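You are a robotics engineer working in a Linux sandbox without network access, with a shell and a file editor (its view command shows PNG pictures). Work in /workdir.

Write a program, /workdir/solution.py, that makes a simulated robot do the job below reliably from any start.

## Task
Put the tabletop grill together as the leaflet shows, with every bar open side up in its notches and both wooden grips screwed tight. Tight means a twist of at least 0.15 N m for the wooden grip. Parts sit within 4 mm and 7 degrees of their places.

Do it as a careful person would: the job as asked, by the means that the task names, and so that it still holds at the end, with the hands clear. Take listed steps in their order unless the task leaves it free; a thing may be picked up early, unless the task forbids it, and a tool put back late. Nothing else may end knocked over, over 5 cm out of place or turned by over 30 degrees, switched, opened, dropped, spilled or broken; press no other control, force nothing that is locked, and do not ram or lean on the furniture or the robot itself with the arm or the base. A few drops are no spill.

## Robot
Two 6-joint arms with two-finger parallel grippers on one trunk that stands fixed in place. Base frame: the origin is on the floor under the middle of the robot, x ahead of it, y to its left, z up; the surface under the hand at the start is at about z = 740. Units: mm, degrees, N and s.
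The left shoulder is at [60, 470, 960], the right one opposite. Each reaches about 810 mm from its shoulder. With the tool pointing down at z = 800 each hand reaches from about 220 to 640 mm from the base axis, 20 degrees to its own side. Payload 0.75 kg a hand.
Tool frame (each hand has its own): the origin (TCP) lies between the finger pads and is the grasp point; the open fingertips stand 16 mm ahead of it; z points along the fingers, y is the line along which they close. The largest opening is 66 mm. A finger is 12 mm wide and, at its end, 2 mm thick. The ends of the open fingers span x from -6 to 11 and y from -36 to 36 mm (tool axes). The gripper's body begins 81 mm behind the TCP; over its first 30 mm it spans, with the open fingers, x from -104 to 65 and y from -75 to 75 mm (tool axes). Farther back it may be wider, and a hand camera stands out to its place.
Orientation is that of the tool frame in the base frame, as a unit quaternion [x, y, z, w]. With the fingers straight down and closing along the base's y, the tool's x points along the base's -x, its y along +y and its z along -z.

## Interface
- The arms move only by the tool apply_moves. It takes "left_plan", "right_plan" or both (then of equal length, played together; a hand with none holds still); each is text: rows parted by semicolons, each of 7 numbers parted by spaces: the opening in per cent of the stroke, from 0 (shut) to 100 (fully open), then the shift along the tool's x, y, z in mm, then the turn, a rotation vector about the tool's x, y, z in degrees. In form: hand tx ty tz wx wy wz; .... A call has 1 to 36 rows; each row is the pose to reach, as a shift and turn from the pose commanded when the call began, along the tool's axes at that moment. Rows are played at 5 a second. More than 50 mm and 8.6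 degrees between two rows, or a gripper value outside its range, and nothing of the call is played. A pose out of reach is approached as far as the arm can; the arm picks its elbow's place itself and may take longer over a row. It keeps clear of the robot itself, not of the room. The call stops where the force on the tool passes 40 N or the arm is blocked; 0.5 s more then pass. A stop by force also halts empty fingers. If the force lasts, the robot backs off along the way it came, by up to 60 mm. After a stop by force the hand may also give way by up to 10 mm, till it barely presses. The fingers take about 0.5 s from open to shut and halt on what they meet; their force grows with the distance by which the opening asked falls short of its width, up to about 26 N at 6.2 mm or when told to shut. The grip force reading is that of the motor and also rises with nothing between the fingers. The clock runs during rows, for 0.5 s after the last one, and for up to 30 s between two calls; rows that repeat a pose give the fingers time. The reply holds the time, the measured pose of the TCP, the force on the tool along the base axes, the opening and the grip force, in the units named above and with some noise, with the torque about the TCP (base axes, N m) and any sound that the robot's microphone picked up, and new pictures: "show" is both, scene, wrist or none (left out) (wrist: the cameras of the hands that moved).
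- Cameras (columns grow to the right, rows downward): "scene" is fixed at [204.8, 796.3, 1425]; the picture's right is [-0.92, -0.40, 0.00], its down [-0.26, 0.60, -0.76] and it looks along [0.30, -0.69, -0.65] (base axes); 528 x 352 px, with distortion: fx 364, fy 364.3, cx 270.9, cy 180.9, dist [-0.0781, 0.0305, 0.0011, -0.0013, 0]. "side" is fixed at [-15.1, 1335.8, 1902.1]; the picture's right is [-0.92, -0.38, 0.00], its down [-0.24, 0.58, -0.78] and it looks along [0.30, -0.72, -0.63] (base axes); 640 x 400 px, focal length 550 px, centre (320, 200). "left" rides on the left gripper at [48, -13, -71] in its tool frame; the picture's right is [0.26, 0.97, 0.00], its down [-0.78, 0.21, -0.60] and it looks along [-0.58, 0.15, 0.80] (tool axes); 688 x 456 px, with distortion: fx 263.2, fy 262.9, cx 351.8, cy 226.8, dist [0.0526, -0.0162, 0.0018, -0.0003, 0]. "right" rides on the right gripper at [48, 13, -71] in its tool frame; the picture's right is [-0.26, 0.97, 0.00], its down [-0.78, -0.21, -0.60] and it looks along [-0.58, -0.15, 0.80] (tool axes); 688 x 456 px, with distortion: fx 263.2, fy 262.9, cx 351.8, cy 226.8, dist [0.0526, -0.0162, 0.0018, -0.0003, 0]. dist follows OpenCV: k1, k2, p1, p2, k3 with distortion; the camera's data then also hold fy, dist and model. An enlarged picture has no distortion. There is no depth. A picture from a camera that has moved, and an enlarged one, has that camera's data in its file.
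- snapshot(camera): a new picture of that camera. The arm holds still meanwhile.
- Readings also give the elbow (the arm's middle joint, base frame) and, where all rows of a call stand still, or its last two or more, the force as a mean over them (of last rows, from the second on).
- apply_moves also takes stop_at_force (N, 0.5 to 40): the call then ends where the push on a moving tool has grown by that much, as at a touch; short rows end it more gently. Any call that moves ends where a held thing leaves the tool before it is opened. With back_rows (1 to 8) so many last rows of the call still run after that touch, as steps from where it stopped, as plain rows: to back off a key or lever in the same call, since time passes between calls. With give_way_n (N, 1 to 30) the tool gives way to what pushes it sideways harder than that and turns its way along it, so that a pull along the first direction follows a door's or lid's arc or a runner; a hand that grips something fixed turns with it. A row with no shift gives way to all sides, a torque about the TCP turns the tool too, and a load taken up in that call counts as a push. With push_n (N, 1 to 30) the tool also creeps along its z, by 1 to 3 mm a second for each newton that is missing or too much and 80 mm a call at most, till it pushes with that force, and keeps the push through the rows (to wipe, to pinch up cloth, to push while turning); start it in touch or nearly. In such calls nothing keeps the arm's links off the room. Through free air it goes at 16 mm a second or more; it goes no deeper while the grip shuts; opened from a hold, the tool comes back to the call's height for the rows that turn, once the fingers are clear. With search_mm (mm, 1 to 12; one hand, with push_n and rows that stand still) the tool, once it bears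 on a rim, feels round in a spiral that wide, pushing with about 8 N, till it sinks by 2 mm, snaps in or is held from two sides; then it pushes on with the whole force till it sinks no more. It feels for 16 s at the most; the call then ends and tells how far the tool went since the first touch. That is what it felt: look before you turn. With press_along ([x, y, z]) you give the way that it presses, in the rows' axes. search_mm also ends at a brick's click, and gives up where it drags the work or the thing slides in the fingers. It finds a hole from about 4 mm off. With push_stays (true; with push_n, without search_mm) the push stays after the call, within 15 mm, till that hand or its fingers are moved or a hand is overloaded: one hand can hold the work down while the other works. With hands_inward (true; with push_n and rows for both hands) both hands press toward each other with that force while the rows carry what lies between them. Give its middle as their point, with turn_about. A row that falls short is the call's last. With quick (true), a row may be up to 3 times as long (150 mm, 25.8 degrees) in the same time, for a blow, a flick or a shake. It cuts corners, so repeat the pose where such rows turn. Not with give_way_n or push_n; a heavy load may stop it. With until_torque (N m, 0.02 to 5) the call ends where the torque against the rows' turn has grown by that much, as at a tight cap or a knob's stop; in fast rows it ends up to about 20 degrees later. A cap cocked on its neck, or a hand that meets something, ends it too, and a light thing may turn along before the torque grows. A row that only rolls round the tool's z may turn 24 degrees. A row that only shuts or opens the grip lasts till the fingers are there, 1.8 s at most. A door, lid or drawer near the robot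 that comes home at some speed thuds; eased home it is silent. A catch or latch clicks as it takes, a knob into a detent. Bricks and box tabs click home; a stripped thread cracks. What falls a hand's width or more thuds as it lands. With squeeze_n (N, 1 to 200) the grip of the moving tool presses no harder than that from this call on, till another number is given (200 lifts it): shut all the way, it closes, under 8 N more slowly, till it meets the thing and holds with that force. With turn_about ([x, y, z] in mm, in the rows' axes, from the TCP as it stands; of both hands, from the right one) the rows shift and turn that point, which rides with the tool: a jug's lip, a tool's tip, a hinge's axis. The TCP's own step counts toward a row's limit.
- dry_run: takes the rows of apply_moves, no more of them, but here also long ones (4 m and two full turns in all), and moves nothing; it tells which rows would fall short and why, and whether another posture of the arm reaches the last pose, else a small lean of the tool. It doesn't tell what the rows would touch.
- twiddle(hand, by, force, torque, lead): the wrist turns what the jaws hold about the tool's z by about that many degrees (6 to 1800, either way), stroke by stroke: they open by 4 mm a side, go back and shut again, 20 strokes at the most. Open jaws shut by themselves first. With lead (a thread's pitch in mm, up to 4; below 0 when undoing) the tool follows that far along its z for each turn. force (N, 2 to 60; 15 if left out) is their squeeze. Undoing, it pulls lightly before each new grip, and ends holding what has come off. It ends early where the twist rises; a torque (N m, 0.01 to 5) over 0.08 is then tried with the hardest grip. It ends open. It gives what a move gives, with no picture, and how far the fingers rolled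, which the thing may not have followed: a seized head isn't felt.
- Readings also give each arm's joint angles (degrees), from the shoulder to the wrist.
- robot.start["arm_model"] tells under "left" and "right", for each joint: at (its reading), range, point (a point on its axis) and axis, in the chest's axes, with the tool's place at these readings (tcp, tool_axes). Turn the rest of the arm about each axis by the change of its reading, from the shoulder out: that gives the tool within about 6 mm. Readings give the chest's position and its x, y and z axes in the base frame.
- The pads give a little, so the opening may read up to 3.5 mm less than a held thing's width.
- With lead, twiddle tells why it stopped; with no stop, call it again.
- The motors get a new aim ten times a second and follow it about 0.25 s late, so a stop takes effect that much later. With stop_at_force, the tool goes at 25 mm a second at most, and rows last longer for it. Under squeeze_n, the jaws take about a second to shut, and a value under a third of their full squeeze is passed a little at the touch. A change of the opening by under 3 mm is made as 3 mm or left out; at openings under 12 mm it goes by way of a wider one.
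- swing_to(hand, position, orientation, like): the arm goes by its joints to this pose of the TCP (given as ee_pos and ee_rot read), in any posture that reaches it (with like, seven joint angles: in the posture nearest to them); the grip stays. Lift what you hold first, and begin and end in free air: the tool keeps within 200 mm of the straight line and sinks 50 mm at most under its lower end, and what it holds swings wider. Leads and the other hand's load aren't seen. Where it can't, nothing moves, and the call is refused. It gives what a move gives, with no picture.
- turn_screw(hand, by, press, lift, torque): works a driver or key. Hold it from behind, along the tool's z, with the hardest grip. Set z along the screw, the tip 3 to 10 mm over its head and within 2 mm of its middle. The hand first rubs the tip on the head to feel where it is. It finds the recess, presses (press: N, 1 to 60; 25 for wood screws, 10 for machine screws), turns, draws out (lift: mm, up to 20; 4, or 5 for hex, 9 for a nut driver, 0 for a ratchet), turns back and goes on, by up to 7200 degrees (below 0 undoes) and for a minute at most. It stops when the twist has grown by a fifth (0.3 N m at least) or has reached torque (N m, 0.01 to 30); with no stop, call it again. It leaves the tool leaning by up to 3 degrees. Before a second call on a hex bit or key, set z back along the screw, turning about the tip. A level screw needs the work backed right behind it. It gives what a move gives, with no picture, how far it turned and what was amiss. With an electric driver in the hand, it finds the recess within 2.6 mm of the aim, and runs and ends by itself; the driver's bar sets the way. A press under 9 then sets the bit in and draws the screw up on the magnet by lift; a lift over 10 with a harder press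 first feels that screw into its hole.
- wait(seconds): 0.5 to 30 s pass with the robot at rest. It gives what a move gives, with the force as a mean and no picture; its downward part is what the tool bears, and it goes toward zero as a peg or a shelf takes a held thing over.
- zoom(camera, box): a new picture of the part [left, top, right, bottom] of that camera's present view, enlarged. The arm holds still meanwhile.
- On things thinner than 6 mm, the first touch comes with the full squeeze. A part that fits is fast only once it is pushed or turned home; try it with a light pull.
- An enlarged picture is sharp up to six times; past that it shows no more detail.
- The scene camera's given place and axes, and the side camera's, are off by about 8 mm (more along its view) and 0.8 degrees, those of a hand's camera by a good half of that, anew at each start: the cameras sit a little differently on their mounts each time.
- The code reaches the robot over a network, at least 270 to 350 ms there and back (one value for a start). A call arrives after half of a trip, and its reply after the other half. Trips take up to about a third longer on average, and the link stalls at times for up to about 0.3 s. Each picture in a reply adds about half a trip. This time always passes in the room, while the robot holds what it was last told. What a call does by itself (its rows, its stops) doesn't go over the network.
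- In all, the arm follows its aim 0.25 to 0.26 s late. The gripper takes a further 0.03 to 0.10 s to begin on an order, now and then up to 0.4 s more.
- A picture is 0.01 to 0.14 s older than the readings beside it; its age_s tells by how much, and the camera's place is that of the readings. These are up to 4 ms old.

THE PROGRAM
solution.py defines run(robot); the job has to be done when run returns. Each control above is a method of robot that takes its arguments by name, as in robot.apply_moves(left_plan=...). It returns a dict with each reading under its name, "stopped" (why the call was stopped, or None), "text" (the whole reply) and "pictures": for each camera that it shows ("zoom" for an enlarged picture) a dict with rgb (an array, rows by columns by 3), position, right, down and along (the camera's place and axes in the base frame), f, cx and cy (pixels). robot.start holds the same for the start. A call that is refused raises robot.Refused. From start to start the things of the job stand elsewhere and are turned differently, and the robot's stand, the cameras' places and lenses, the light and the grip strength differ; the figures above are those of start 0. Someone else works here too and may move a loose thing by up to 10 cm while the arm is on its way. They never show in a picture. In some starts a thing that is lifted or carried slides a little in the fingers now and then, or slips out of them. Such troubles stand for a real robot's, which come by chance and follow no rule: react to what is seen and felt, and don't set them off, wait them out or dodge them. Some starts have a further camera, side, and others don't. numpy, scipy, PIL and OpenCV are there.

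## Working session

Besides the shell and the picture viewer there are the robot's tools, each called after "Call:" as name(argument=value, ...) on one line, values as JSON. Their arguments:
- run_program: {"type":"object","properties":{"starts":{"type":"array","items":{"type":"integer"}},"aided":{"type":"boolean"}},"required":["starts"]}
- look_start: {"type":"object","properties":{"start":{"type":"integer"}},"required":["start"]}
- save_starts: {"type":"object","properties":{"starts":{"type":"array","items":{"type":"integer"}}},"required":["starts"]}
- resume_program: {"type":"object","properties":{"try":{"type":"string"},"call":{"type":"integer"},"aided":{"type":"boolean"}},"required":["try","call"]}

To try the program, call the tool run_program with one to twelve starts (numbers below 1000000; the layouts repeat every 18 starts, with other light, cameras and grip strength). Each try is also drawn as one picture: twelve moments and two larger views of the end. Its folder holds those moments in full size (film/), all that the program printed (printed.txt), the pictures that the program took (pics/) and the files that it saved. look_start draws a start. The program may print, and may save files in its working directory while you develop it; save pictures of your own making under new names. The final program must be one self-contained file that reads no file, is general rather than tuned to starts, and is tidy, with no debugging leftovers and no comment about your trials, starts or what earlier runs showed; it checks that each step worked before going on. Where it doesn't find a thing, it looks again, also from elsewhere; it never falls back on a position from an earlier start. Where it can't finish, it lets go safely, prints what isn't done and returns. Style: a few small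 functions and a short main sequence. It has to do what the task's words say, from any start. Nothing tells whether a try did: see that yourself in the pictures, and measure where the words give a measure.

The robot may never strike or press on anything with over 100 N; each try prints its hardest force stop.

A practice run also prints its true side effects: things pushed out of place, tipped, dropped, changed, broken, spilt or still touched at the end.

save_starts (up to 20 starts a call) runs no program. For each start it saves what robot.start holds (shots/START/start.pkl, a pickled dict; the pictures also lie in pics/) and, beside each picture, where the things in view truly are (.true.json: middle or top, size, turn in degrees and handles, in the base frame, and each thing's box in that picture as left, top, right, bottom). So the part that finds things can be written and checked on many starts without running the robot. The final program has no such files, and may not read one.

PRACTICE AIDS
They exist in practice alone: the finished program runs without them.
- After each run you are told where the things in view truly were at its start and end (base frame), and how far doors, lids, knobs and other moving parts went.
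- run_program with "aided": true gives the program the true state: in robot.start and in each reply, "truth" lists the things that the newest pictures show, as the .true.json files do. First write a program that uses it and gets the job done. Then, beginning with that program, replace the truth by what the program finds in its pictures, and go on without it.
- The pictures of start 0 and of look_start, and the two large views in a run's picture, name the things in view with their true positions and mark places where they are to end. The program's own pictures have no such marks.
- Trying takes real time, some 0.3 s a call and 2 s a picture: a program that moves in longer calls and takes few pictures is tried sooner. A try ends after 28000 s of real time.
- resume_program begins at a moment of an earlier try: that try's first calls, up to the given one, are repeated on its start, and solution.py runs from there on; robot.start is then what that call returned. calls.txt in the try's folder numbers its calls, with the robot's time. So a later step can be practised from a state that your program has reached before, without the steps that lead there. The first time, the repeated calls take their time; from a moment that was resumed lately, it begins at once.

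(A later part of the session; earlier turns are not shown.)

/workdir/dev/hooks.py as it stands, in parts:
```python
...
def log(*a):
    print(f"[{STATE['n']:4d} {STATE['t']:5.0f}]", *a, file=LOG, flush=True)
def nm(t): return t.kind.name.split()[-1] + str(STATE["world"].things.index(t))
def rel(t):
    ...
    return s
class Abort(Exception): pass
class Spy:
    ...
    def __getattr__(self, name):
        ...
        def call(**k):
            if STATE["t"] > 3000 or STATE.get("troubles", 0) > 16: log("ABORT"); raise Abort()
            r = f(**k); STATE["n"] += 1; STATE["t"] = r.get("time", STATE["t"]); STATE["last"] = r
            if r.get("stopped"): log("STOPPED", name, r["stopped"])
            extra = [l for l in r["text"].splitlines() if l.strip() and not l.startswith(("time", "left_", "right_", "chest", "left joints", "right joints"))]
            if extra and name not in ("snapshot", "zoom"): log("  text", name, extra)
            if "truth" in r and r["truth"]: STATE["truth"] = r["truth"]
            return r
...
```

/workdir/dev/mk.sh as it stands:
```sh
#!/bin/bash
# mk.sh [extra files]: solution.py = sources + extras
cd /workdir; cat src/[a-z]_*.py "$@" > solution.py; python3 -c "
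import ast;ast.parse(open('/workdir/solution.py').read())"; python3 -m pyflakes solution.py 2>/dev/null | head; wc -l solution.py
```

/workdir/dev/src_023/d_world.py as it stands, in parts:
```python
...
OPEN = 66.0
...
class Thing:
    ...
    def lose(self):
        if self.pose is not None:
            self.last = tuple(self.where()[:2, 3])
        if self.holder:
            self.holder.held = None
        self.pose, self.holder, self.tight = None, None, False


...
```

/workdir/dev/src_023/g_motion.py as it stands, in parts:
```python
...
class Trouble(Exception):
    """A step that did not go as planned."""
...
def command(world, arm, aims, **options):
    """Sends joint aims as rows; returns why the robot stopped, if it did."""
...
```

```bash
cd /workdir && cat src/j_skills.py src/k_drag.py src/l_job.py src/z_main.py
```

```text
# ---------------------------------------------------------------- picking and placing

FINGERTIPS = block((-25, 25), (-15, 15), [16])
SPIRAL = np.concatenate([circle(0, 0, 0, radius, count)[1:, :2] for radius, count in ((0, 1), (1.5, 6), (3, 9))])


def recheck(world, thing, view):
    """Makes sure of a thing in a view, or else in an enlarged one. Where it has moved much, it is found again and the plan is void."""
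    before = thing.pose
    if thing not in observe(world, view):
        view = take_picture(world, view.arm, outline(thing)[1])
        if thing not in observe(world, view):
            relocate(world, thing, [(before, ANYHOW if thing.kind.grasps else LEVEL)], [view])
            if not is_at(thing, before, 6):
                raise Trouble(f"the {thing.kind.name} has moved")


def grasp_depth(thing, tool):
    """How far the fingertips reach down past the thing's top."""
    own = carry(inv(tool) @ thing.pose, thing.shape.skin)
    return 16 - own[norm(own[:, :2], axis=1) < 25, 2].min()


def close_on(world, thing, arm, grasp):
    """Looks at a thing from just above, goes down round it and shuts the fingers; returns the tool's goal."""
    def aim():
        tools, costs = best_tools(arm, thing.kind, *as_grasped(thing.kind, thing.pose[None], grasp), obstacles(world, thing))
        if costs[0] == np.inf:
            raise Trouble("no room for the grasp")
        return tools[0]

    arm.opening = OPEN
    world.loosen(thing, (0.3, 0.3, 1, 1.5, 1.5, 0.3) if thing.kind.grasps else SLACK)
    for again in range(4):
        travel(world, arm, arm.joints(aim() @ HOVER))
        if again:
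            observe(world, take_picture(world, arm))
        else:
            recheck(world, thing, take_picture(world, arm))
        tool = aim()
        gap = step_of(inv(arm.tool()) @ tool @ HOVER)
        if norm(gap[:3]) < 8 and norm(gap[3:]) < 15:
            break
    else:
        raise Trouble(f"the hand does not get over the {thing.kind.name}")
    arm.opening, depth = as_grasped(thing.kind, thing.pose[None], grasp)[1].opening, grasp_depth(thing, tool) + 4
    follow(world, arm, line(arm, arm.tool(), tool @ shift(z=-depth), 12))
    settle(world, arm, tool @ shift(z=-depth), FINGERTIPS, 1.2)
    for left in (0.6 * depth, 0.25 * depth, -grasp.sink):
        nudge(world, arm, tool @ shift(z=-left), FINGERTIPS, 0.3)
    settle(world, arm, tool @ shift(z=grasp.sink), FINGERTIPS, 1.2)
    shut(world, arm, thing, grasp)
    return tool


def holds(arm, grasp):
    """Whether the opening suits the grasp; the pads give a little."""
    return max(grasp.width - 4, min(0.7, grasp.width - 1.5)) < arm.width < grasp.width + 2.5


def shut(world, arm, thing, grasp):
    set_opening(world, arm, 0, squeeze_n=15 if thing.kind is GREASE_CUP else 200)
    width = arm.width
    if not holds(arm, grasp):
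        let_go(world, arm, max(grasp.opening, min(OPEN, width + 8)))
        if thing.kind.grasps:
            thing.lose()
        else:
            world.loosen(thing, LEVEL)
        raise Trouble(f"the fingers shut to {width} mm on the {thing.kind.name}")


def pick(world, thing, arm, grasp):
    tool = close_on(world, thing, arm, grasp)
    centred = frame(step_of(inv(arm.tool()) @ tool) * (0, 1, 0, 1, 0, 1)) @ inv(grasp.tool)
    thing.holder, thing.grasp, thing.source, arm.held = arm, grasp, arm.tool() @ centred, thing
    world.put(thing, centred, (0.7, 1, 0.7, 1, 0.4, 1))


def set_down(world, arm):
    """From here on a held part counts as standing where it is."""
    thing, arm.held = arm.held, None
    if thing:
        pose, thing.holder = thing.where(), None
        world.put(thing, pose, (2, 2, 1.5, 2, 2, 2))


def let_go(world, arm, opening):
    """Opens the fingers and draws them back."""
    set_down(world, arm)
    set_opening(world, arm, opening)
    start = arm.tool()
    follow(world, arm, line(arm, start, start @ shift(z=-30), 6))
    arm.opening = OPEN
    follow(world, arm, line(arm, arm.tool(), start @ HOVER, 15))


def outline(thing):
    """Points on a part and round it."""
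    points = carry(thing.where(), thing.shape.skin[::1 + len(thing.shape.skin) // 40])
    return points, np.concatenate([points + d for d in block((-30, 30), (-30, 30), [-15])])


def watch(world, thing, board):
    """Measures how a part sits in the fingers, and the board under it, by the hand's own camera and by the other's."""
    arm, other = thing.holder, world.other(thing.holder)
    world.loosen(thing, (0.3, 4, 0.3, 3, 0.1, 3))
    views = [take_picture(world, arm)]
    matched = observe(world, views[0])
    if thing not in matched and not holds(arm, thing.grasp):
        thing.lose()
        raise Trouble(f"the {thing.kind.name} has slipped out")
    unlike = [unit(thing.where()[:3, 0] * sign) for sign in (1, -1)] if thing.kind.spins is BOTH_WAYS else []
    for _ in range(3):
        points, around = outline(thing)
        q = viewpoint(world, other, points, (220, 480), (25, 60), unlike, thing)
        if q is None:
            break
        travel(world, other, q)
        views.append(take_picture(world, other, around))
        seen = observe(world, views[-1])
        matched += seen
        if thing in seen:
            break
        unlike.append(sight(views[-1], points.mean(0)))
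        world.loosen(thing, (1, 10, 1, 6, 0.2, 6))
    if board not in matched and board.bears(thing.where()):
        for view in look_over(world, other, (*board.pose[:2, 3], 170), [], enlarge=False):
            recheck(world, board, view)


def insert(world, thing, place, slack):
    """Lowers a held part until it bears; while it is over slack too high, feels round for the way in. Returns its height."""
    arm, tool, offsets, excess = thing.holder, place @ inv(thing.pose), list(SPIRAL), 0
    span = max(25, 0.7 * thing.shape.high[0])
    marks = carry(thing.pose, block((-span, span), (-25, 25), [0]))

    def height():
        return (thing.where() - place)[2, 3]

    settle(world, arm, shift(z=height()) @ tool, marks, 0.8)
    for _ in range(40):
        before, down = height(), min(4.5, 7.5 - excess) * (excess < 6)
        if before < -8 or not down and (before < slack or len(offsets) == 1):
            break
        offsets = offsets[not down:]
        nudge(world, arm, shift(*offsets[0], before - down) @ tool, marks, 0.2 if down else 0.55)
        excess = max(0, excess + down - abs(before - height()))
    return height()


def lower(world, thing, step, slack):
    """Carries a held part to the step's place, checks on it there and lets it down. Returns how high it stays."""
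    arm, target = thing.holder, step.board.pose @ step.place
    lift = shift(z=8 - obstacles(world).room(carry(target, thing.shape.skin), 5))
    travel(world, arm, arm.joints(lift @ target @ inv(thing.pose)))
    watch(world, thing, step.board)
    return insert(world, thing, step.board.pose @ step.place, slack)


def leave(world, thing, step):
    """Lets go of a part and sees where it has come to rest."""
    let_go(world, step.arm, step.grasp.opening)
    if step.place[2, 2] < -0.3:
        return thing.lose()
    views = [take_picture(world, step.arm), take_picture(world, world.other(step.arm), outline(thing)[1])]
    relocate(world, thing, [(step.board.pose @ step.place, SEATED), (thing.pose, ANYHOW)], views)


def roll(world, arm, angle, rate, **options):
    """Turns the last joint alone; clockwise seen from above is positive."""
    end = np.r_[arm.aim[:5], angle * arm.side]
    return command(world, arm, np.linspace(arm.aim, end, int(abs(end - arm.aim)[5] / rate) + 2)[1:], **options)


def resists(world, arm):
    """Whether what the fingers hold stays so tight under further turning that they slip on it."""
    torques = []
    for _ in range(4):
        roll(world, arm, arm.aim[5] * arm.side + 4, 5)
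        torques.append(arm.torque[2])
    return np.mean(torques[1:]) > 0.18


def screw_tight(world, thing, step):
    """Turns a grip that stands on its stud, stroke by stroke. True once it is tight."""
    arm, upright = step.arm, step.board.pose @ step.place @ shift(z=54) @ turn("y", 180)
    set_down(world, arm)
    for _ in range(10):
        tight = roll(world, arm, 148, 15, until_torque=0.12) and holds(arm, step.grasp) and resists(world, arm)
        if not holds(arm, step.grasp):
            raise Trouble("the fingers have slid off the wooden grip")
        if tight:
            return True
        set_opening(world, arm, 34)
        if reason := roll(world, arm, -160, 22):
            raise Trouble(reason)
        settle(world, arm, upright @ turn("z", heading(inv(upright) @ arm.tool())), FINGERTIPS, 1.8)
        shut(world, arm, thing, step.grasp)
    return False


# ---------------------------------------------------------------- drawing the firebox within reach

WALL_SPOTS = np.concatenate([shift(block((-75, 0, 75), (-70.5, 70.5), [0])[:, 0], block((-75, 0, 75), (-53, 88), [0])[:, 1], 83),
                             shift(*block((-120.5, 120.5), (-12.5, 47.5), [83]).T) @ turn("z", 90)])
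FOOTPRINT = np.concatenate([block(np.linspace(-190, 190, 21), (-102.5, 102.5), [0]), block((-190, 190), np.arange(-82, 83, 20.5), [0])])
FEET = block((-165, 165), (-77.5, 77.5), [0])
GYRATION = 130


def remoteness(points):
    """The distances of points from the left and the right shoulder, seen from above."""
    return np.array([norm((points - shoulder(side))[..., :2], axis=-1) for side in (-1, 1)])


def stretches(world, kind, poses):
    """How far the arm on the parts' side, and the other one, must stretch to each seat; a hand may lean along a long part."""
    slide = 0 if kind.spins is ALL_ROUND else 105
    distances = remoteness(carry(poses[..., None, :, :] @ kind.seats, block((-slide, slide), [0], [0]))).min(-1)
    return distances[::-1] if np.median([thing.last[1] for thing in world.things if thing.kind is kind]) < 0 else distances


def shortfall(world, poses, margin=0):
    """How far the seats lie out of reach, and the feet off the table, at each pose of the firebox.
    Bearers and bars change hands in a seat only."""
    total = 2 * np.maximum(0, world.table[:, 0].min() + margin - 3 - carry(poses, FEET)[..., 0].min(-1))
    for kind in LEAFLET_ORDER:
        excess = np.maximum(0, stretches(world, kind, poses) + margin - 570)
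        total += excess.min(0).max(-1) * (2 if kind is WOODEN_GRIP else 0.5)
        if kind is NOTCHED_BEARER or kind is GRILL_BAR:
            total += excess.max(0).min(-1)
    return total


def drag_map(world):
    """A function that tells of poses of the firebox how crowded it is there, and how far out of reach.
    In passing one corner may jut out over the table's edge, but never two."""
    start, edge = world.box.pose, world.table[:, 0].min()
    taken = obstacles(world, world.box, *world.riders(world.box)).maps[0] > TABLE
    gaps = ndimage.distance_transform_edt(~taken) - ndimage.distance_transform_edt(taken)
    low, step = np.array([-100, start[0, 3] - 250, start[1, 3] - 200]), np.array([4, 10, 10])
    spots = shift(*grid(low[1] + 10 * np.arange(32), low[2] + 10 * np.arange(41)), TABLE).reshape(32, 41, 4, 4)
    maps = np.zeros((2, 51, 32, 41))
    for k in range(51):
        poses = spots @ turn("z", heading(start) + low[0] + 4 * k)
        cells = Relief.cells(carry(poses, FOOTPRINT))
        juts = np.maximum(0, edge + 8 - np.sort(carry(poses, block((-190, 190), (-102.5, 102.5), [0]))[..., 0]))
        crowding = (np.maximum(0, 22 - gaps[cells[..., 1], cells[..., 0]].min(-1)) / 5) ** 2
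        maps[:, k] = crowding + juts[..., 0] / 8 + (juts[..., 1] / 3) ** 2, shortfall(world, poses, 15)

    def look_up(poses):
        places = np.column_stack([heading(poses @ inv(start)), poses[:, :2, 3]])
        return [ndimage.map_coordinates(m, ((places - low) / step).T, order=1, cval=1e4) for m in maps]

    return look_up


def trailed(poses, points, pulls):
    """The poses of the firebox after a point of it is drawn by a short pull; it trails like a cart."""
    levers = points - poses[:, :3, 3]
    angles = np.cross(levers, pulls)[:, 2] / (GYRATION ** 2 + (levers[:, :2] ** 2).sum(1)) / DEG
    return shift(*(points + pulls).T) @ turn("z", angles) @ shift(*-points.T) @ poses


def plan_drag(world):
    """A beam search over runs of straight pulls at the walls; returns the first pull's spot and end pose."""
    look_up, pulls = drag_map(world), circle(0, 0, 0, 12, 16)[1:]
    poses, costs, firsts = world.box.pose[None], np.zeros(1), None
    best = (3 * look_up(poses)[1][0], None, None)
    for _ in range(5):
        run, spot, pull = grid(np.arange(len(poses)), np.arange(len(WALL_SPOTS)), np.arange(len(pulls)))
        pose, cost, ends = poses[run], costs[run] + 25, []
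        points = (pose @ WALL_SPOTS[spot])[:, :3, 3]
        for k in range(7):
            pose = trailed(pose, points + k * pulls[pull], pulls[pull])
            crowding, lacking = look_up(pose)
            cost = cost + 2 + crowding + np.maximum(0, remoteness(points + k * pulls[pull]).min(0) - 575) ** 2 / 50
            ends.append((pose, cost, cost + 3 * lacking + 2 * crowding, run, spot))
        pose, cost, total, run, spot = (np.concatenate(column) for column in zip(*ends[1:]))
        order = np.argsort(total)[:8000]
        cells = np.column_stack([heading(pose[order]) / 6, pose[order, :2, 3] / 22]).round()
        keep = order[np.sort(np.unique(cells, axis=0, return_index=True)[1])[:120]]
        poses, costs = pose[keep], cost[keep]
        firsts = [firsts[run[k]] if firsts else (WALL_SPOTS[spot[k]], pose[k]) for k in keep]
        best = min(best, (total[keep[0]], *firsts[0]), key=lambda plan: plan[0])
    return best[1:]


def drag(world, spot, target):
    """Pinches the firebox's wall at a spot and draws it toward a pose."""
    box, relief = world.box, obstacles(world, world.box)
    grasps = [grasp._replace(tool=spot @ spin @ grasp.tool) for grasp in pinches([0], [0], 0, 18, 3) for spin in BOTH_WAYS]
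    arm, grasp = min(itertools.product(world.arms, grasps), key=lambda way: way[1].cost + best_tools(
        way[0], BOX, np.array([box.pose, target]), way[1], relief)[1].clip(0, (np.inf, 30)).sum())
    close_on(world, box, arm, grasp)
    try:
        follow(world, arm, line(arm, arm.tool(), target @ grasp.tool, 6))
        settle(world, arm, target @ grasp.tool, FINGERTIPS, 5)
    finally:
        tip = shift(*(arm.tool() @ shift(4, 0, 16))[:2, 3])
        guesses = [tip @ turn("z", angle) @ shift(*-(target @ spot)[:2, 3]) @ target for angle in (0, -5, 5, -10, 10)]
        let_go(world, arm, grasp.opening)
        relocate(world, box, [(guess, LEVEL) for guess in guesses], look_over(world, arm, (*target[:2, 3], 170), [], enlarge=False))


def draw_near(world):
    """Slides the firebox over the table until the hands can reach all its seats."""
    for _ in range(10):
        spot, target = plan_drag(world) if shortfall(world, world.box.pose) else (None, None)
        if spot is None:
            return
        with attempt(world):
            drag(world, spot, target)


# ---------------------------------------------------------------- the job

@contextlib.contextmanager
def attempt(world):
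    """After a step that fails, empty hands are drawn back, so that another try can begin."""
    try:
        yield
    except Trouble as trouble:
        print("A step failed:", trouble)
        for arm in world.arms:
            if not arm.held and arm.opening < OPEN:
                with contextlib.suppress(Trouble):
                    let_go(world, arm, min(OPEN, max(arm.opening, arm.width + 8)))
        if world.box.pose is None:
            raise


def occupant(world, kind, seat, within=3):
    return next((thing for thing in world.known() if thing.kind is kind and is_at(thing, world.box.pose @ seat, within)), None)


def is_done(world, kind, seat):
    thing = occupant(world, kind, seat)
    return bool(thing) and (thing.tight or kind is not WOODEN_GRIP)


def missing(world, kinds):
    return [kind.name for kind in kinds for seat in kind.seats if not is_done(world, kind, seat)]


def put_back(world, thing):
    step = step_to(world, 0, thing.holder, thing.grasp, thing.source)
    lower(world, thing, step, 6)
    leave(world, thing, step)


def next_step(world, kind, seat, spoken_for, ahead=False):
    """The part to move next for a seat, and how. One in a hand or astray in the grill goes first."""
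    goal, things = world.box.pose @ seat, [thing for thing in world.things if thing.kind is kind and thing not in spoken_for]
    for thing in [arm.held for arm in world.arms if arm.held]:
        step = thing in things and route(world, thing, goal, ahead)
        if step and step.cost < np.inf and thing.failures % 3:
            return thing, step
        put_back(world, thing)
    for thing in world.things:
        if thing.pose is not None and thing.misses > 2:
            reexamine(world, thing, [])
    find(world, things)
    options, others = [], [other for other in kind.seats if not np.allclose(other, seat)]
    seated = [occupant(world, kind, other, 8 if kind is WOODEN_GRIP else 3) for other in others]
    for thing in things:
        if thing.pose is not None and not (kind is WOODEN_GRIP and thing in seated):
            step = route(world, thing, world.box.pose @ seat, ahead)
            options.append((step.cost + (5 if thing in seated else -20 * (thing in world.riders(world.box))), thing, step))
    cost, thing, step = min(options, key=lambda option: option[0], default=(np.inf, None, None))
    if cost == np.inf:
        world.tries[kind.name] += 3
        raise Trouble(f"no {kind.name} can be brought to its place")
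    return thing, step


def move_part(world, thing, step):
    """Takes a part one step on its way, to a relay or to its seat. A grip is screwed on there."""
    screwed, again = step.final and thing.kind is WOODEN_GRIP, bool(thing.holder)
    thing.failures += 1
    if screwed and is_at(thing, step.board.pose @ step.place, 8):
        close_on(world, thing, step.arm, step.grasp)
    else:
        if not again:
            pick(world, thing, step.arm, step.grasp)
        slack = 9 if screwed else 4.5 if thing.kind.spins is ALL_ROUND else 2.2
        if lower(world, thing, step, slack) > slack + 5 * again:
            raise Trouble(f"the {thing.kind.name} does not go in")
    tight = screwed and screw_tight(world, thing, step)
    leave(world, thing, step)
    thing.tight = tight
    thing.failures -= is_at(thing, step.board.pose @ step.place, 3 if step.final else 10)


def make_ready(world, kind):
    """Passes parts to the hand that is to fit them, while the empty firebox can still serve for that."""
    ready = []
    for _ in range(5 * len(kind.seats)):
        with attempt(world):
            if len(ready) < len(kind.seats):
                thing, step = next_step(world, kind, kind.seats[len(ready)], ready, ahead=True)
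                if step.final:
                    ready.append(thing)
                else:
                    move_part(world, thing, step)
    world.tries.clear()


def install(world, kind):
    """Fills a kind's seats, the farthest first, until each part is seen to sit in its place or too many tries are spent."""
    seats = kind.seats[np.argsort(-stretches(world, kind, world.box.pose)[0])]
    while world.tries[kind.name] < 3 * len(seats) + 10:
        filled = list(itertools.takewhile(lambda seat: is_done(world, kind, seat), seats))
        if len(filled) == len(seats):
            return
        world.tries[kind.name] += 1
        with attempt(world):
            move_part(world, *next_step(world, kind, seats[len(filled)], [occupant(world, kind, seat) for seat in filled]))


def assemble(world, kinds):
    """Fits what is missing of these kinds, in their order, and looks the work over."""
    for _ in range(3):
        for kind in kinds:
            install(world, kind)
        with attempt(world):
            inspect(world)
        if not missing(world, kinds):
            return


def retire(world):
    """Sets down what a hand still holds, takes both hands away and tells what is not done."""
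    for arm in world.arms:
        with contextlib.suppress(Trouble):
            if arm.held and world.box.pose is not None:
                put_back(world, arm.held)
        with contextlib.suppress(Trouble):
            if arm.opening < OPEN:
                let_go(world, arm, OPEN)
        with contextlib.suppress(Trouble):
            travel(world, arm, HOME)
    left = [kind.name for kind in LEAFLET_ORDER] if world.box.pose is None else missing(world, LEAFLET_ORDER)
    print("Not done: " + ", ".join(left) if left else "The grill is put together.")


def run(robot):
    arms = [Arm(name, robot.start) for name in ("left", "right")]
    kinds = [BOX, PARTS_BOARD, BAR_RACK] + [kind for kind in LEAFLET_ORDER for _ in kind.seats]
    world = World(robot, arms, [Thing(kind) for kind in kinds])
    try:
        survey(world)
        draw_near(world)
        for kind in (WOODEN_GRIP, GREASE_CUP):
            make_ready(world, kind)
        for stage in range(len(LEAFLET_ORDER)):
            assemble(world, LEAFLET_ORDER[:stage + 1])
    except Trouble as trouble:
        print("Stopped:", trouble)
    retire(world)
```

```bash
cd /workdir && for f in common rp t28 t39 t51 t27; do echo "=== $f"; cat dev/$f.py; done; cat dev/lg.sh; cat dev/sub.py
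```

```text
=== common
import pickle,glob,json,sys,time,os
def load_src(names): exec(compile(''.join(open(glob.glob(f'/workdir/src/{n}_*.py')[0]).read() for n in names),'src','exec'),globals())
def dsurvey(s):
    f=glob.glob(f'/workdir/runs/*_start{s}/survey.pkl')[0]; L=pickle.load(open(f,'rb'))
    for e in L: e[1]['rgb']=cv2.imdecode(e[1]['rgb'],1)
    return L
def truths(s):
    seen={}
    for f in glob.glob(f'/workdir/shots/{s%18}/pics/*.true.json'):
        for t in json.load(open(f))['things']: seen[(t['name'],tuple(t['centre']))]=t
    return [seen[k] for k in sorted(seen)]
def campose(p):
    T=shift(*p['position']); T[:3,:3]=Rotation.from_matrix(np.column_stack([p['right'],p['down'],p['along']])).as_matrix(); return T
def overlay(pic,items,gain=1.5,text=''):
    im=np.ascontiguousarray((255*(pic.rgb/255.)**(1/gain)).astype(np.uint8))
    for k,(sh,M,scr) in enumerate(items):
        for u in pic.project(carry(M,sh.points[visible(pic,sh,M,scr)])): cv2.circle(im,tuple(np.round(u*16).astype(int)),12,[(0,255,0),(0,255,255),(255,0,255)][k%3],-1,cv2.LINE_AA,4)
    cv2.putText(im,text,(4,im.shape[0]-8),0,.6,(255,255,0),2)
    return im
def montage(ims,cols=2,sc=1,path='/workdir/pics/m.png'):
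    ims=[cv2.resize(i,None,fx=sc,fy=sc,interpolation=cv2.INTER_AREA if sc<1 else cv2.INTER_CUBIC) for i in ims]
    H=max(i.shape[0] for i in ims);W=max(i.shape[1] for i in ims); m=np.zeros((H*((len(ims)+cols-1)//cols),W*cols,3),np.uint8)
    for k,i in enumerate(ims): m[k//cols*H:,k%cols*W:][:i.shape[0],:i.shape[1]]=i
    cv2.imwrite(path,m[...,::-1])
STARTS=[0,1,2,3,4,5,6,7,8,9,10,13,14,15,16,17]
os.system('rm -f /workdir/pics/m.png')
=== rp
# offline replay of the pictures of a run, with poses from its log
import re
def parse(run):
    d=f'/workdir/runs/{run}/'; s=int(run.split('start')[1])
    calls=[int(l.split()[0]) for l in open(d+'calls.txt') if l.split()[-1] in('snapshot','zoom')]
    files=[f for f in sorted(glob.glob(d+'pics/*.json'),key=lambda f:int(f.split('/')[-1].split('_')[0])) if not f.split('/')[-1].startswith('000') and 'true' not in f]
    assert len(calls)==len(files),(len(calls),len(files))
    L=open(d+'log.txt').read().splitlines()
    who={int(m[1]):m[2] for l in L for m in [re.search(r'see (\d+) (\w+)',l)] if m}
    start=pickle.load(open(f'/workdir/shots/{s}/start.pkl','rb'))
    arms=[Arm(n,start) for n in('left','right')]
    kinds=[BOX,PARTS_BOARD,BAR_RACK]+[k for k in LEAFLET_ORDER for _ in k.seats]
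    w=World(None,arms,[Thing(k) for k in kinds]); w.board.kind=PARTS_BOARD._replace(shape=BOARD,tint=ANY_COLOUR); w.rack.kind=BAR_RACK._replace(shape=RACK,tint=ANY_COLOUR)
    def view(n):
        f=files[calls.index(n)]; data=json.load(open(f)); data['rgb']=cv2.imread(f[:-4]+'png')[...,::-1].copy()
        a=arms[(who.get(n) or f.split('_')[-1][:-5])=='right']
        v=View(Picture(data,a.cast),a,inverse(a.side,shift(*-a.bias)@a.given_tool(data)),66); v.picture.n=n; return v
    def state(n):
        for a in arms:
            a.q=HOME.copy(); a.errors=np.array(next(m[1] for l in L for m in [re.search(r'\] '+a.name+r' \[(.*)\]',l)] if m).split(),float)
            w.doubt[a.slot,a.slot]=a.first_doubt()*0.03
        for t in w.things: t.pose=None
        for l in L:
            m=re.match(r'\[\s*(\d+)\s+\d+\] (FOUND|relocated|PUT|pick) [a-z]+(\d+) c=\[(.*?)\] yaw=(\S+) tilt=(\S+)',l)
            if m and (int(m[1])<n or m[2]=='FOUND'):
                t=w.things[int(m[3])]
                if float(m[6])<10 and m[2]!='pick':
                    w.put(t,shift(*map(float,m[4].split()))@turn('z',float(m[5]))@shift(*-t.shape.middle),(.02,.02,.5,2,2,.05) if not t.kind.grasps else SEATED)
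                else: t.pose=None
        w.table=np.concatenate([carry(b.pose,b.shape.corners)[:,:2] for b in w.things[:3] if b.pose is not None]); w.barriers=leaflet_room(w.box)
        return w
    return calls,view,state
=== t28
# offline: the whole plan with ideal moves
exec(open('t27.py').read().split("if __name__=='__main__':\n    ims")[0]); load_src('l')
O=[]; SPOTS=[]
def move_part(w,t,st):
    t.pose=st.board.pose@st.place; t.tight=st.final and t.kind is WOODEN_GRIP
    O.append(f"{st.cost:.0f}{st.arm.name[0]}"+('' if st.final else '*'))
    if not st.final: SPOTS.append(t.pose[:3,3])
import builtins
def print(*a,**k): O.append('!')
ims=[]
for s in map(int,sys.argv[2:]):
    w=trueworld(s); t0=time.time(); P,o=simdrag(w); O[:]=[f'drags {len(P)} short {shortfall(w,w.box.pose):.0f}']; SPOTS.clear()
    for kind in (WOODEN_GRIP,GREASE_CUP): O.append('|'); make_ready(w,kind)
    for kind in LEAFLET_ORDER:
        O.append('|'+kind.name.split()[-1]); install(w,kind)
    builtins.print(s,' '.join(O),missing(w,LEAFLET_ORDER),round(time.time()-t0),flush=True)
    im=top(s,[(w.box.pose,(255,0,0))]); ims.append(im)
    for p in SPOTS: cv2.circle(im,(int((620-p[1])*.42),int((860-p[0])*.42)),5,(200,0,200),2)
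montage(ims,3,.75,f'/workdir/pics/{sys.argv[1]}.png')
=== t39
exec(open('sv.py').read()); import resource
_c=confirm; EV=[]
def confirm(w,t,pose,*a):
    e=_c(w,t,pose,*a); EV.append((t.kind.name[:5] if t.shape in (FIREBOX,BOARD,RACK) else '',round(e),t.pose[:2,3])); return e
R=sys.argv[1:]
if R[0] in '01': R=RUNS[int(R[0])::2]
for run in R:
    t0=time.time(); w,views,s=fresh(run); EV.clear(); find_boards(w,views); o=[]
    for n,b in zip(('fireb','parts','bar r'),w.things):
        good=[e[1] for e in EV if e[0]==n and b.pose is not None and norm(e[2]-b.pose[:2,3])<15]; bad=[e[1] for e in EV if e[0]==n and (b.pose is None or norm(e[2]-b.pose[:2,3])>=40)]
        o.append(f"{max(good,default=0)}x{sum(g>250 for g in good)}/{max(bad,default=0)}")
    T=table_top(w,views); xs,sc=w.scores; pk=[k for k in range(1,len(xs)-1) if sc[k-1]<sc[k]>sc[k+1]]; pk.sort(key=lambda k:-sc[k])
    print(s,s%18,board_errors(w,s),round(time.time()-t0),'s',resource.getrusage(0).ru_maxrss>>10,'MB',*o,'corner',round(xs[0]),'edge',round(T[:,0].min()),[(round(xs[k]),round(float(sc[k]),2)) for k in pk[:3]],flush=True)
=== t51
exec(open('common.py').read()); load_src('abcdefghijkl'); exec(open('rp.py').read())
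np.set_printoptions(precision=2,suppress=True,linewidth=200)
calls,view,state=parse('023_start69'); w=state(56)
t=w.things[14]; t.pose=None; views=[view(52),view(55)]
for v in views: observe(w,v)
ims=[]
relief=relief_of(w.known())
for name,P in (('up',shift(556,443.5,752)@turn('z',1.4)@turn('y',3)@shift(*-BAR.middle)),('up2',shift(557,443,756.4)@turn('z',1.6)@shift(*-BAR.middle)),('down',shift(556.8,443.2,763.6)@turn('z',181.4)@turn('x',180)@shift(*-BAR.middle))):
    b=w.save(); ev=confirm(w,t,P,ANYHOW,views[::-1],2)
    print(name,ev,carry(t.pose,BAR.middle[None]),t.pose[:3,0],t.pose[:3,2],'room',relief.room(carry(t.pose,BAR.skin)))
    for v in views:
        f=w.fit(v,t,SLACK); print('   ',f.count,f.quality)
    v=views[1]; im=overlay(v.picture,[(BAR,w.relative(v,t)[0],w.screens(v,t))],1.3,name); ims.append(im[100:400,170:470])
    w.restore(b)
ims.append(overlay(v.picture,[],1.3)[100:400,170:470])
montage(ims,2,2.2)
=== t27
# offline drag + routes from the true layouts
exec(open('lay.py').read().split("if __name__=='__main__': montage")[0]); load_src('defghijk')
KN={k.name.split()[-1]:k for k in LEAFLET_ORDER}
EDGE={0:295,1:190,2:240,3:346,4:190,5:191,6:191,7:190,8:244,9:192,10:344,11:190,12:196,13:194,14:236,15:244,16:195,17:237}
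def truepose(t):
    sh=KN[t['name'].split()[-1]].shape; R=turn('z',t['yaw']+(90 if sh is BAR else 0))
    if sh is GRIP and t['tilt']: R=R@turn('z',-90)@turn('y',t['tilt'])
    if sh is BAR and t['tilt']>30: R=R@turn('x',61)
    if sh is BAR: return shift(*t['centre'])@R@shift(z=-6.5)
    return shift(*t['centre'])@R@shift(*-sh.middle)
def trueworld(s):
    st=pickle.load(open(f'../shots/{s}/start.pkl','rb')); arms=[Arm(h,st) for h in('left','right')]
    for a in arms: a.q=HOME.copy()
    tr=[t for t in truths(s) if t['name'].split()[-1] in KN]; parts=[Thing(KN[t['name'].split()[-1]]) for t in tr]
    w=World(None,arms,[Thing(k) for k in(BOX,PARTS_BOARD,BAR_RACK)]+parts)
    for t,m,sh in zip(w.things,marks(s),(FIREBOX,BOARD,RACK)): t.pose=m[1]; t.kind=t.kind._replace(shape=sh)
    w.barriers=leaflet_room(w.box); c=np.concatenate([carry(b.pose,b.shape.corners)[:,:2] for b in w.things[:3]]); w.table=np.concatenate([c,c*(0,1)+(EDGE[s%18],0)])
    for p,t in zip(parts,tr): p.pose=truepose(t); p.last=tuple(p.pose[:2,3])
    return w
def simdrag(w,c=130):
    global GYRATION
    P=[]; o=[]
    for _ in range(14):
        if shortfall(w,w.box.pose)==0: break
        spot,target=plan_drag(w)
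        if spot is None: o.append('stuck'); break
        p=(w.box.pose@spot)[None,:3,3]; d=(target@spot)[None,:3,3]-p; T=w.box.pose[None]; g=GYRATION; GYRATION=c
        for k in range(7): T=trailed(T,p+k*d/7,d/7)
        GYRATION=g; w.box.pose=T[0]; P.append(T[0]); o.append(f"{remoteness(p).min():.0f}:{norm(d):.0f}/{drag_map(w)(T)[0][0]:.0f}")
    return P,o
if __name__=='__main__':
    ims=[]
    for s in map(int,sys.argv[2:]):
        w=trueworld(s); t0=time.time(); s0=shortfall(w,w.box.pose); P,o=simdrag(w,float(sys.argv[1]))
        print(s,"jut",round(w.table[:,0].min()-carry(w.box.pose,FOOTPRINT)[:,0].min()),round(s0),'->',round(shortfall(w,w.box.pose)),*o,round(time.time()-t0),flush=True)
        if P: ims.append(top(s,[(T,(170,200,255)) for T in P[:-1]]+[(P[-1],(255,0,0))]))
    montage(ims,4,.75)
#!/bin/bash
# lg.sh run_start from to [width]: log lines of calls from..to
awk -v a=$2 -v b=$3 '{n=substr($0,2,4)+0} n>=a && n<=b' /workdir/runs/$1/log.txt | cut -c1-${4:-170}
def sub(p, *pairs):
    p='/workdir/'+(p if '/' in p else 'src/'+p); s=open(p).read()
    for a,b in pairs:
        assert s.count(a)==1,(p,a,s.count(a)); s=s.replace(a,b)
    open(p,'w').write(s)
def redef(p, name, text):
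    """replaces the top-level function name by text"""
    import re
    p='/workdir/src/'+p; s=open(p).read()
    m=re.search(r'^def '+name+r'\(.*?(?=^\S|\Z)',s,re.S|re.M); assert m,name
    open(p,'w').write(s[:m.start()]+(text.strip('\n')+'\n\n\n' if text else '')+s[m.end():])
```

```bash
cd /workdir/dev && sed -i 's/T=table_top(w,views); xs,sc=w.scores.*/T=table_top(w,views)/; s/,.corner.,round(xs\[0\]),.edge.,round(T\[:,0\].min()),.*flush=True)/,"edge",round(T[:,0].min()),flush=True)/' t39.py && tail -3 t39.py && cat sv.py && (timeout 500 python3 t51.py > /tmp/t51.txt 2>&1 &) ; cd /workdir/dev && timeout 500 python3 t28.py p28 0 3 9 2>&1 | tail; cat /tmp/t51.txt
```

```text
        o.append(f"{max(good,default=0)}x{sum(g>250 for g in good)}/{max(bad,default=0)}")
    T=table_top(w,views)
    print(s,s%18,board_errors(w,s),round(time.time()-t0),'s',resource.getrusage(0).ru_maxrss>>10,'MB',*o,"edge",round(T[:,0].min()),flush=True)
# offline survey from a run's first pictures
exec(open('common.py').read()); load_src('abcdefgh')
np.set_printoptions(precision=2,suppress=True,linewidth=200)
def pics(run):
    return [f for f in sorted(glob.glob(f'/workdir/runs/{run}/pics/*.json'),key=lambda f:int(f.split('/')[-1].split('_')[0])) if not f.split('/')[-1].startswith('000') and 'true' not in f]
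def fresh(run,n=8):
    s=int(run.split('start')[1]); start=pickle.load(open(f'/workdir/shots/{s}/start.pkl','rb'))
    arms=[Arm(h,start) for h in('left','right')]
    for a in arms: a.q=HOME.copy()
    w=World(None,arms,[Thing(k) for k in [BOX,PARTS_BOARD,BAR_RACK]+[k for k in LEAFLET_ORDER for _ in k.seats]]); views=[]
    for f in pics(run)[:n]:
        if 'zoom' in f: break
        data=json.load(open(f)); data['rgb']=cv2.imread(f[:-4]+'png')[...,::-1].copy(); a=arms['right' in f.split('/')[-1]]
        views.append(View(Picture(data,a.cast),a,inverse(a.side,shift(*-a.bias)@a.given_tool(data)),66))
    for a in arms: w.learn_mount(a,[v.picture for v in views if v.arm is a])
    return w,views,s
def alltruth(s):
    seen={}
    for d in glob.glob('/workdir/shots/*'):
        if int(d.split('/')[-1])%18==s%18:
            for f in glob.glob(d+'/pics/*.true.json'):
                for t in json.load(open(f))['things']: seen[(t['name'],tuple(t['centre']))]=t
    return list(seen.values())
def board_errors(w,s):
    o=[]
    for b,n in zip(w.things,('grill firebox','grill parts board','grill bar board')):
        t=[t for t in alltruth(s) if t['name']==n]
        o.append('lost' if b.pose is None else '?' if not t else f"{norm(b.pose[:2,3]-t[0]['centre'][:2]):.0f}")
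    return o
RUNS=sorted(r.split('/')[-1] for r in glob.glob('/workdir/runs/0*_start*') if int(r.split('/')[-1][:3]) in (18,20) or int(r.split('/')[-1][:3])>22)
0 drags 6 short 0 | 21r* 10l* 12r* | |pan 5r |cup 6r |gutter 4r |bearer 9r 6r |bar 3l 3l 2l 3l 3l 3l 2l |grip 1l 1r [] 65
3 drags 4 short 4 | 23r* 13l* 36r* 16r* | |pan 8r |cup 4r |gutter 4r |bearer 19r 8r |bar 3l 4l 3l 2l 3l 5l 2l |grip 2l 1r [] 58
9 drags 0 short 0 | 10r* | |pan 1r |cup 1r |gutter 1r |bearer 5r 2r |bar 15l* 2r 16l* 3r 11l 5l 4l 2l 17l |grip 1l 1r [] 180
up 304.16927823919127 [[556.57 444.67 752.45]] [ 1.    0.03 -0.03] [ 0.03 -0.01  1.  ] room -1.7397900139474132
    276 0.8476231
    384 0.9895833
up2 307.208956373455 [[556.52 444.34 752.75]] [ 1.    0.03 -0.03] [0.03 0.06 1.  ] room -4.746998113728523
    274 0.8024032
    384 0.984375
down 212.6442049738554 [[557.12 443.99 764.36]] [-1.   -0.03  0.03] [-0.03  0.08 -1.  ] room 5.321949140553329
    314 0.9697079
    331 0.8857975
```

```bash
cd /workdir/dev && (nohup python3 t39.py 0 > /tmp/t39_0.txt 2>&1 &) ; cat > /workdir/dev/drop.py <<'EOF'


# ======== development only: the fingers open in mid-carry, to practise what follows a slip
DROP = {"rng": None, "armed": False, "count": 0}
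_lower, _follow = lower, follow
def lower(world, thing, step, slack):
    if DROP["rng"] is None: DROP["rng"] = np.random.default_rng(int(abs(world.robot.start["left_ft_force"][0] * 1000 + world.arms[0].errors[0] * 1e4)))
    chance = {"bar": 0.15, "bearer": 0.3}.get(thing.kind.name, 0.3 if thing.kind.name != "wooden grip" else 0.15)
    DROP["armed"] = DROP["count"] < 4 and not getattr(thing, "dropped", False) and DROP["rng"].random() < chance
    return _lower(world, thing, step, slack)
def follow(world, arm, path, **k):
    if DROP["armed"] and arm.held and len(path) > 4:
        DROP["armed"] = False; DROP["count"] += 1; thing = arm.held; thing.dropped = True
        _follow(world, arm, path[:DROP["rng"].integers(2, len(path))])
        log("DROPPING", nm(thing), rel(thing))
        arm.opening = OPEN; command(world, arm, [arm.aim] * 3); arm.opening = 0; command(world, arm, [arm.aim] * 3)
        r = world.robot.robot.snapshot(camera="scene"); STATE["n"] += 1
        for t in r.get("truth") or []:
            if t["name"].split()[-1] == thing.kind.name.split()[-1]: log("   truth", t["name"], t["centre"], t.get("yaw"), t.get("tilt"))
        thing.lose(); arm.adrift = True
        raise Trouble("dropped for practice")
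    return _follow(world, arm, path, **k)
EOF
cd /workdir && sed -i 's/STATE\["t"\] > 3000 or STATE.get("troubles", 0) > 16/STATE["t"] > LIMIT[0] or STATE.get("troubles", 0) > LIMIT[1]/; s/^class Abort(Exception): pass/LIMIT = [3000, 16]\nclass Abort(Exception): pass/' dev/hooks.py && echo 'LIMIT[:] = 4500, 26' >> dev/drop.py && dev/mk.sh dev/hooks.py dev/drop.py; head -c 600 shots/0/pics/000_scene.true.json; head -5 runs/023_start57/calls.txt; grep -n "left the tool" -B3 -A6 runs/023_start57/log.txt | cut -c1-220 | head -30
```

```text
2086 solution.py
{"time_s": 0.0, "things": [{"name": "grill firebox", "centre": [519.0, 34.0, 787.0], "size": [380.0, 205.0, 95.0], "yaw": -177.0, "tilt": 0, "foot_top_z": [740.0, 835.0], "box": [204, 118, 350, 207]}, {"name": "grill bar", "centre": [562.0, 484.0, 761.0], "size": [16.0, 176.0, 21.0], "yaw": -105.0, "tilt": 0, "foot_top_z": [751.0, 772.0], "box": [147, 254, 208, 308]}, {"name": "grill bar", "centre": [554.0, 455.0, 761.0], "size": [16.0, 176.0, 21.0], "yaw": -105.0, "tilt": 0, "foot_top_z": [751.0, 772.0], "box": [158, 245, 219, 297]}, {"name": "grill bar", "centre": [546.0, 426.0, 761.0], "siz1 1.7 s swing_to
2 3.6 s swing_to
3 6.9 s apply_moves
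4 8.3 s wait
5 8.6 s snapshot
193-[ 149   310] picked w 26.0 [ 0.   -0.26  0.    0.5   0.    0.23]
194-[ 149   310] lower grip15
195-[ 150   314]     move left 10 err [ 0.76  0.34 -3.55] 0.34 dq [-0.17  0.23  0.46  0.12 -0.35 -0.2 ] F [8.4, -2.2, 6.7] w 66.0
196:[ 151   317] STOPPED apply_moves stopped in row 12 (right hand): the held thing left the tool; the commanded pose is now the measured one
197:[ 151   317]   text apply_moves ['stopped in row 12 (right hand): the held thing left the tool; the commanded pose is now the measured one']
198:[ 151   317] TROUBLE stopped in row 12 (right hand): the held thing left the tool; the commanded pose is now the measured one
199-[ 153   321]     move right 5 err [ 0.8  -0.06 -4.74] 0.22 dq [-0.07  0.51 -0.07  0.09 -0.23 -0.17] F [14.9, 11.8, -1.0] w 8.0
200-[ 154   323]     move right 4 err [ 0.78 -1.55 -2.59] 0.39 dq [-0.05  0.09  0.3  -0.41 -0.26  0.15] F [14.1, 9.6, -0.4] w 66.0
201-[ 154   323] FIND grip15 (np.float64(562.4860895657225), np.float64(-94.1629256522858))
202-[ 156   327]     move right 5 err [0.26 0.06 0.71] 0.48 dq [ 0.04 -0.4   0.58 -0.14 -0.61  0.16] F [-0.6, -1.0, -7.2] w 66.0
203-[ 158   328]   see 158 right f469 firebox0:545/0.82/0.9 board1:136/0.99/0.6 cup4:154/0.92/0.1 gutter5:384/0.81/0.6 bearer6:245/0.76/0.7 bearer7:265/0.75/0.4 grip16:77/0.95/0.3
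204-[ 158   328]   hunt grip15 4 lost
```

```bash
cd /workdir/dev && (nohup python3 t39.py 1 > /tmp/t39_1.txt 2>&1 &) ; sleep 420; cat /tmp/t39_0.txt /tmp/t39_1.txt; pgrep -af t39
```

```text
19 1 ['5', '4', '7'] 75 s 264 MB 1286x9/0 212x0/0 503x8/0 edge 224
27 9 ['3', '1', '3'] 92 s 296 MB 1286x6/0 264x3/68 476x9/263 edge 194
34 16 ['6', '7', '?'] 81 s 301 MB 1640x9/622 389x11/190 370x4/0 edge 196
38 2 ['2', '4', '1'] 71 s 305 MB 1205x10/0 383x10/259 285x4/0 edge 239
40 4 ['3', '3', '4'] 73 s 305 MB 1266x11/0 370x9/81 272x5/0 edge 188
21 3 ['5', '5', '4'] 79 s 272 MB 1566x8/0 618x13/218 300x6/135 edge 348
30 12 ['4', '5', '?'] 80 s 297 MB 1235x9/0 473x9/0 267x4/0 edge 197
36 0 ['2', '1', '?'] 85 s 300 MB 1467x11/0 689x14/203 374x8/0 edge 295
39 3 ['2', '2', '2'] 96 s 302 MB 1430x12/0 619x13/150 213x0/132 edge 346
```

```bash
sleep 200; cat /tmp/t39_0.txt /tmp/t39_1.txt | tail -n +1 | cut -c1-60; pkill -f t39.py
```

```text
19 1 ['5', '4', '7'] 75 s 264 MB 1286x9/0 212x0/0 503x8/0 ed
27 9 ['3', '1', '3'] 92 s 296 MB 1286x6/0 264x3/68 476x9/263
34 16 ['6', '7', '?'] 81 s 301 MB 1640x9/622 389x11/190 370x
38 2 ['2', '4', '1'] 71 s 305 MB 1205x10/0 383x10/259 285x4/
40 4 ['3', '3', '4'] 73 s 305 MB 1266x11/0 370x9/81 272x5/0 
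42 6 ['1', '1', '2'] 76 s 305 MB 1157x10/0 344x8/113 462x4/0
44 8 ['1', '3', '1'] 92 s 305 MB 1539x12/0 445x12/213 280x5/
49 13 ['1', '1', '2'] 73 s 311 MB 1469x9/0 231x0/99 472x7/24
21 3 ['5', '5', '4'] 79 s 272 MB 1566x8/0 618x13/218 300x6/1
30 12 ['4', '5', '?'] 80 s 297 MB 1235x9/0 473x9/0 267x4/0 e
36 0 ['2', '1', '?'] 85 s 300 MB 1467x11/0 689x14/203 374x8/
39 3 ['2', '2', '2'] 96 s 302 MB 1430x12/0 619x13/150 213x0/
41 5 ['3', '3', '?'] 81 s 302 MB 1214x6/0 474x14/169 262x4/0
43 7 ['3', '2', '?'] 77 s 303 MB 1265x9/0 468x11/94 275x3/0 
46 10 ['5', '?', '5'] 101 s 306 MB 1438x11/0 587x15/181 369x
```

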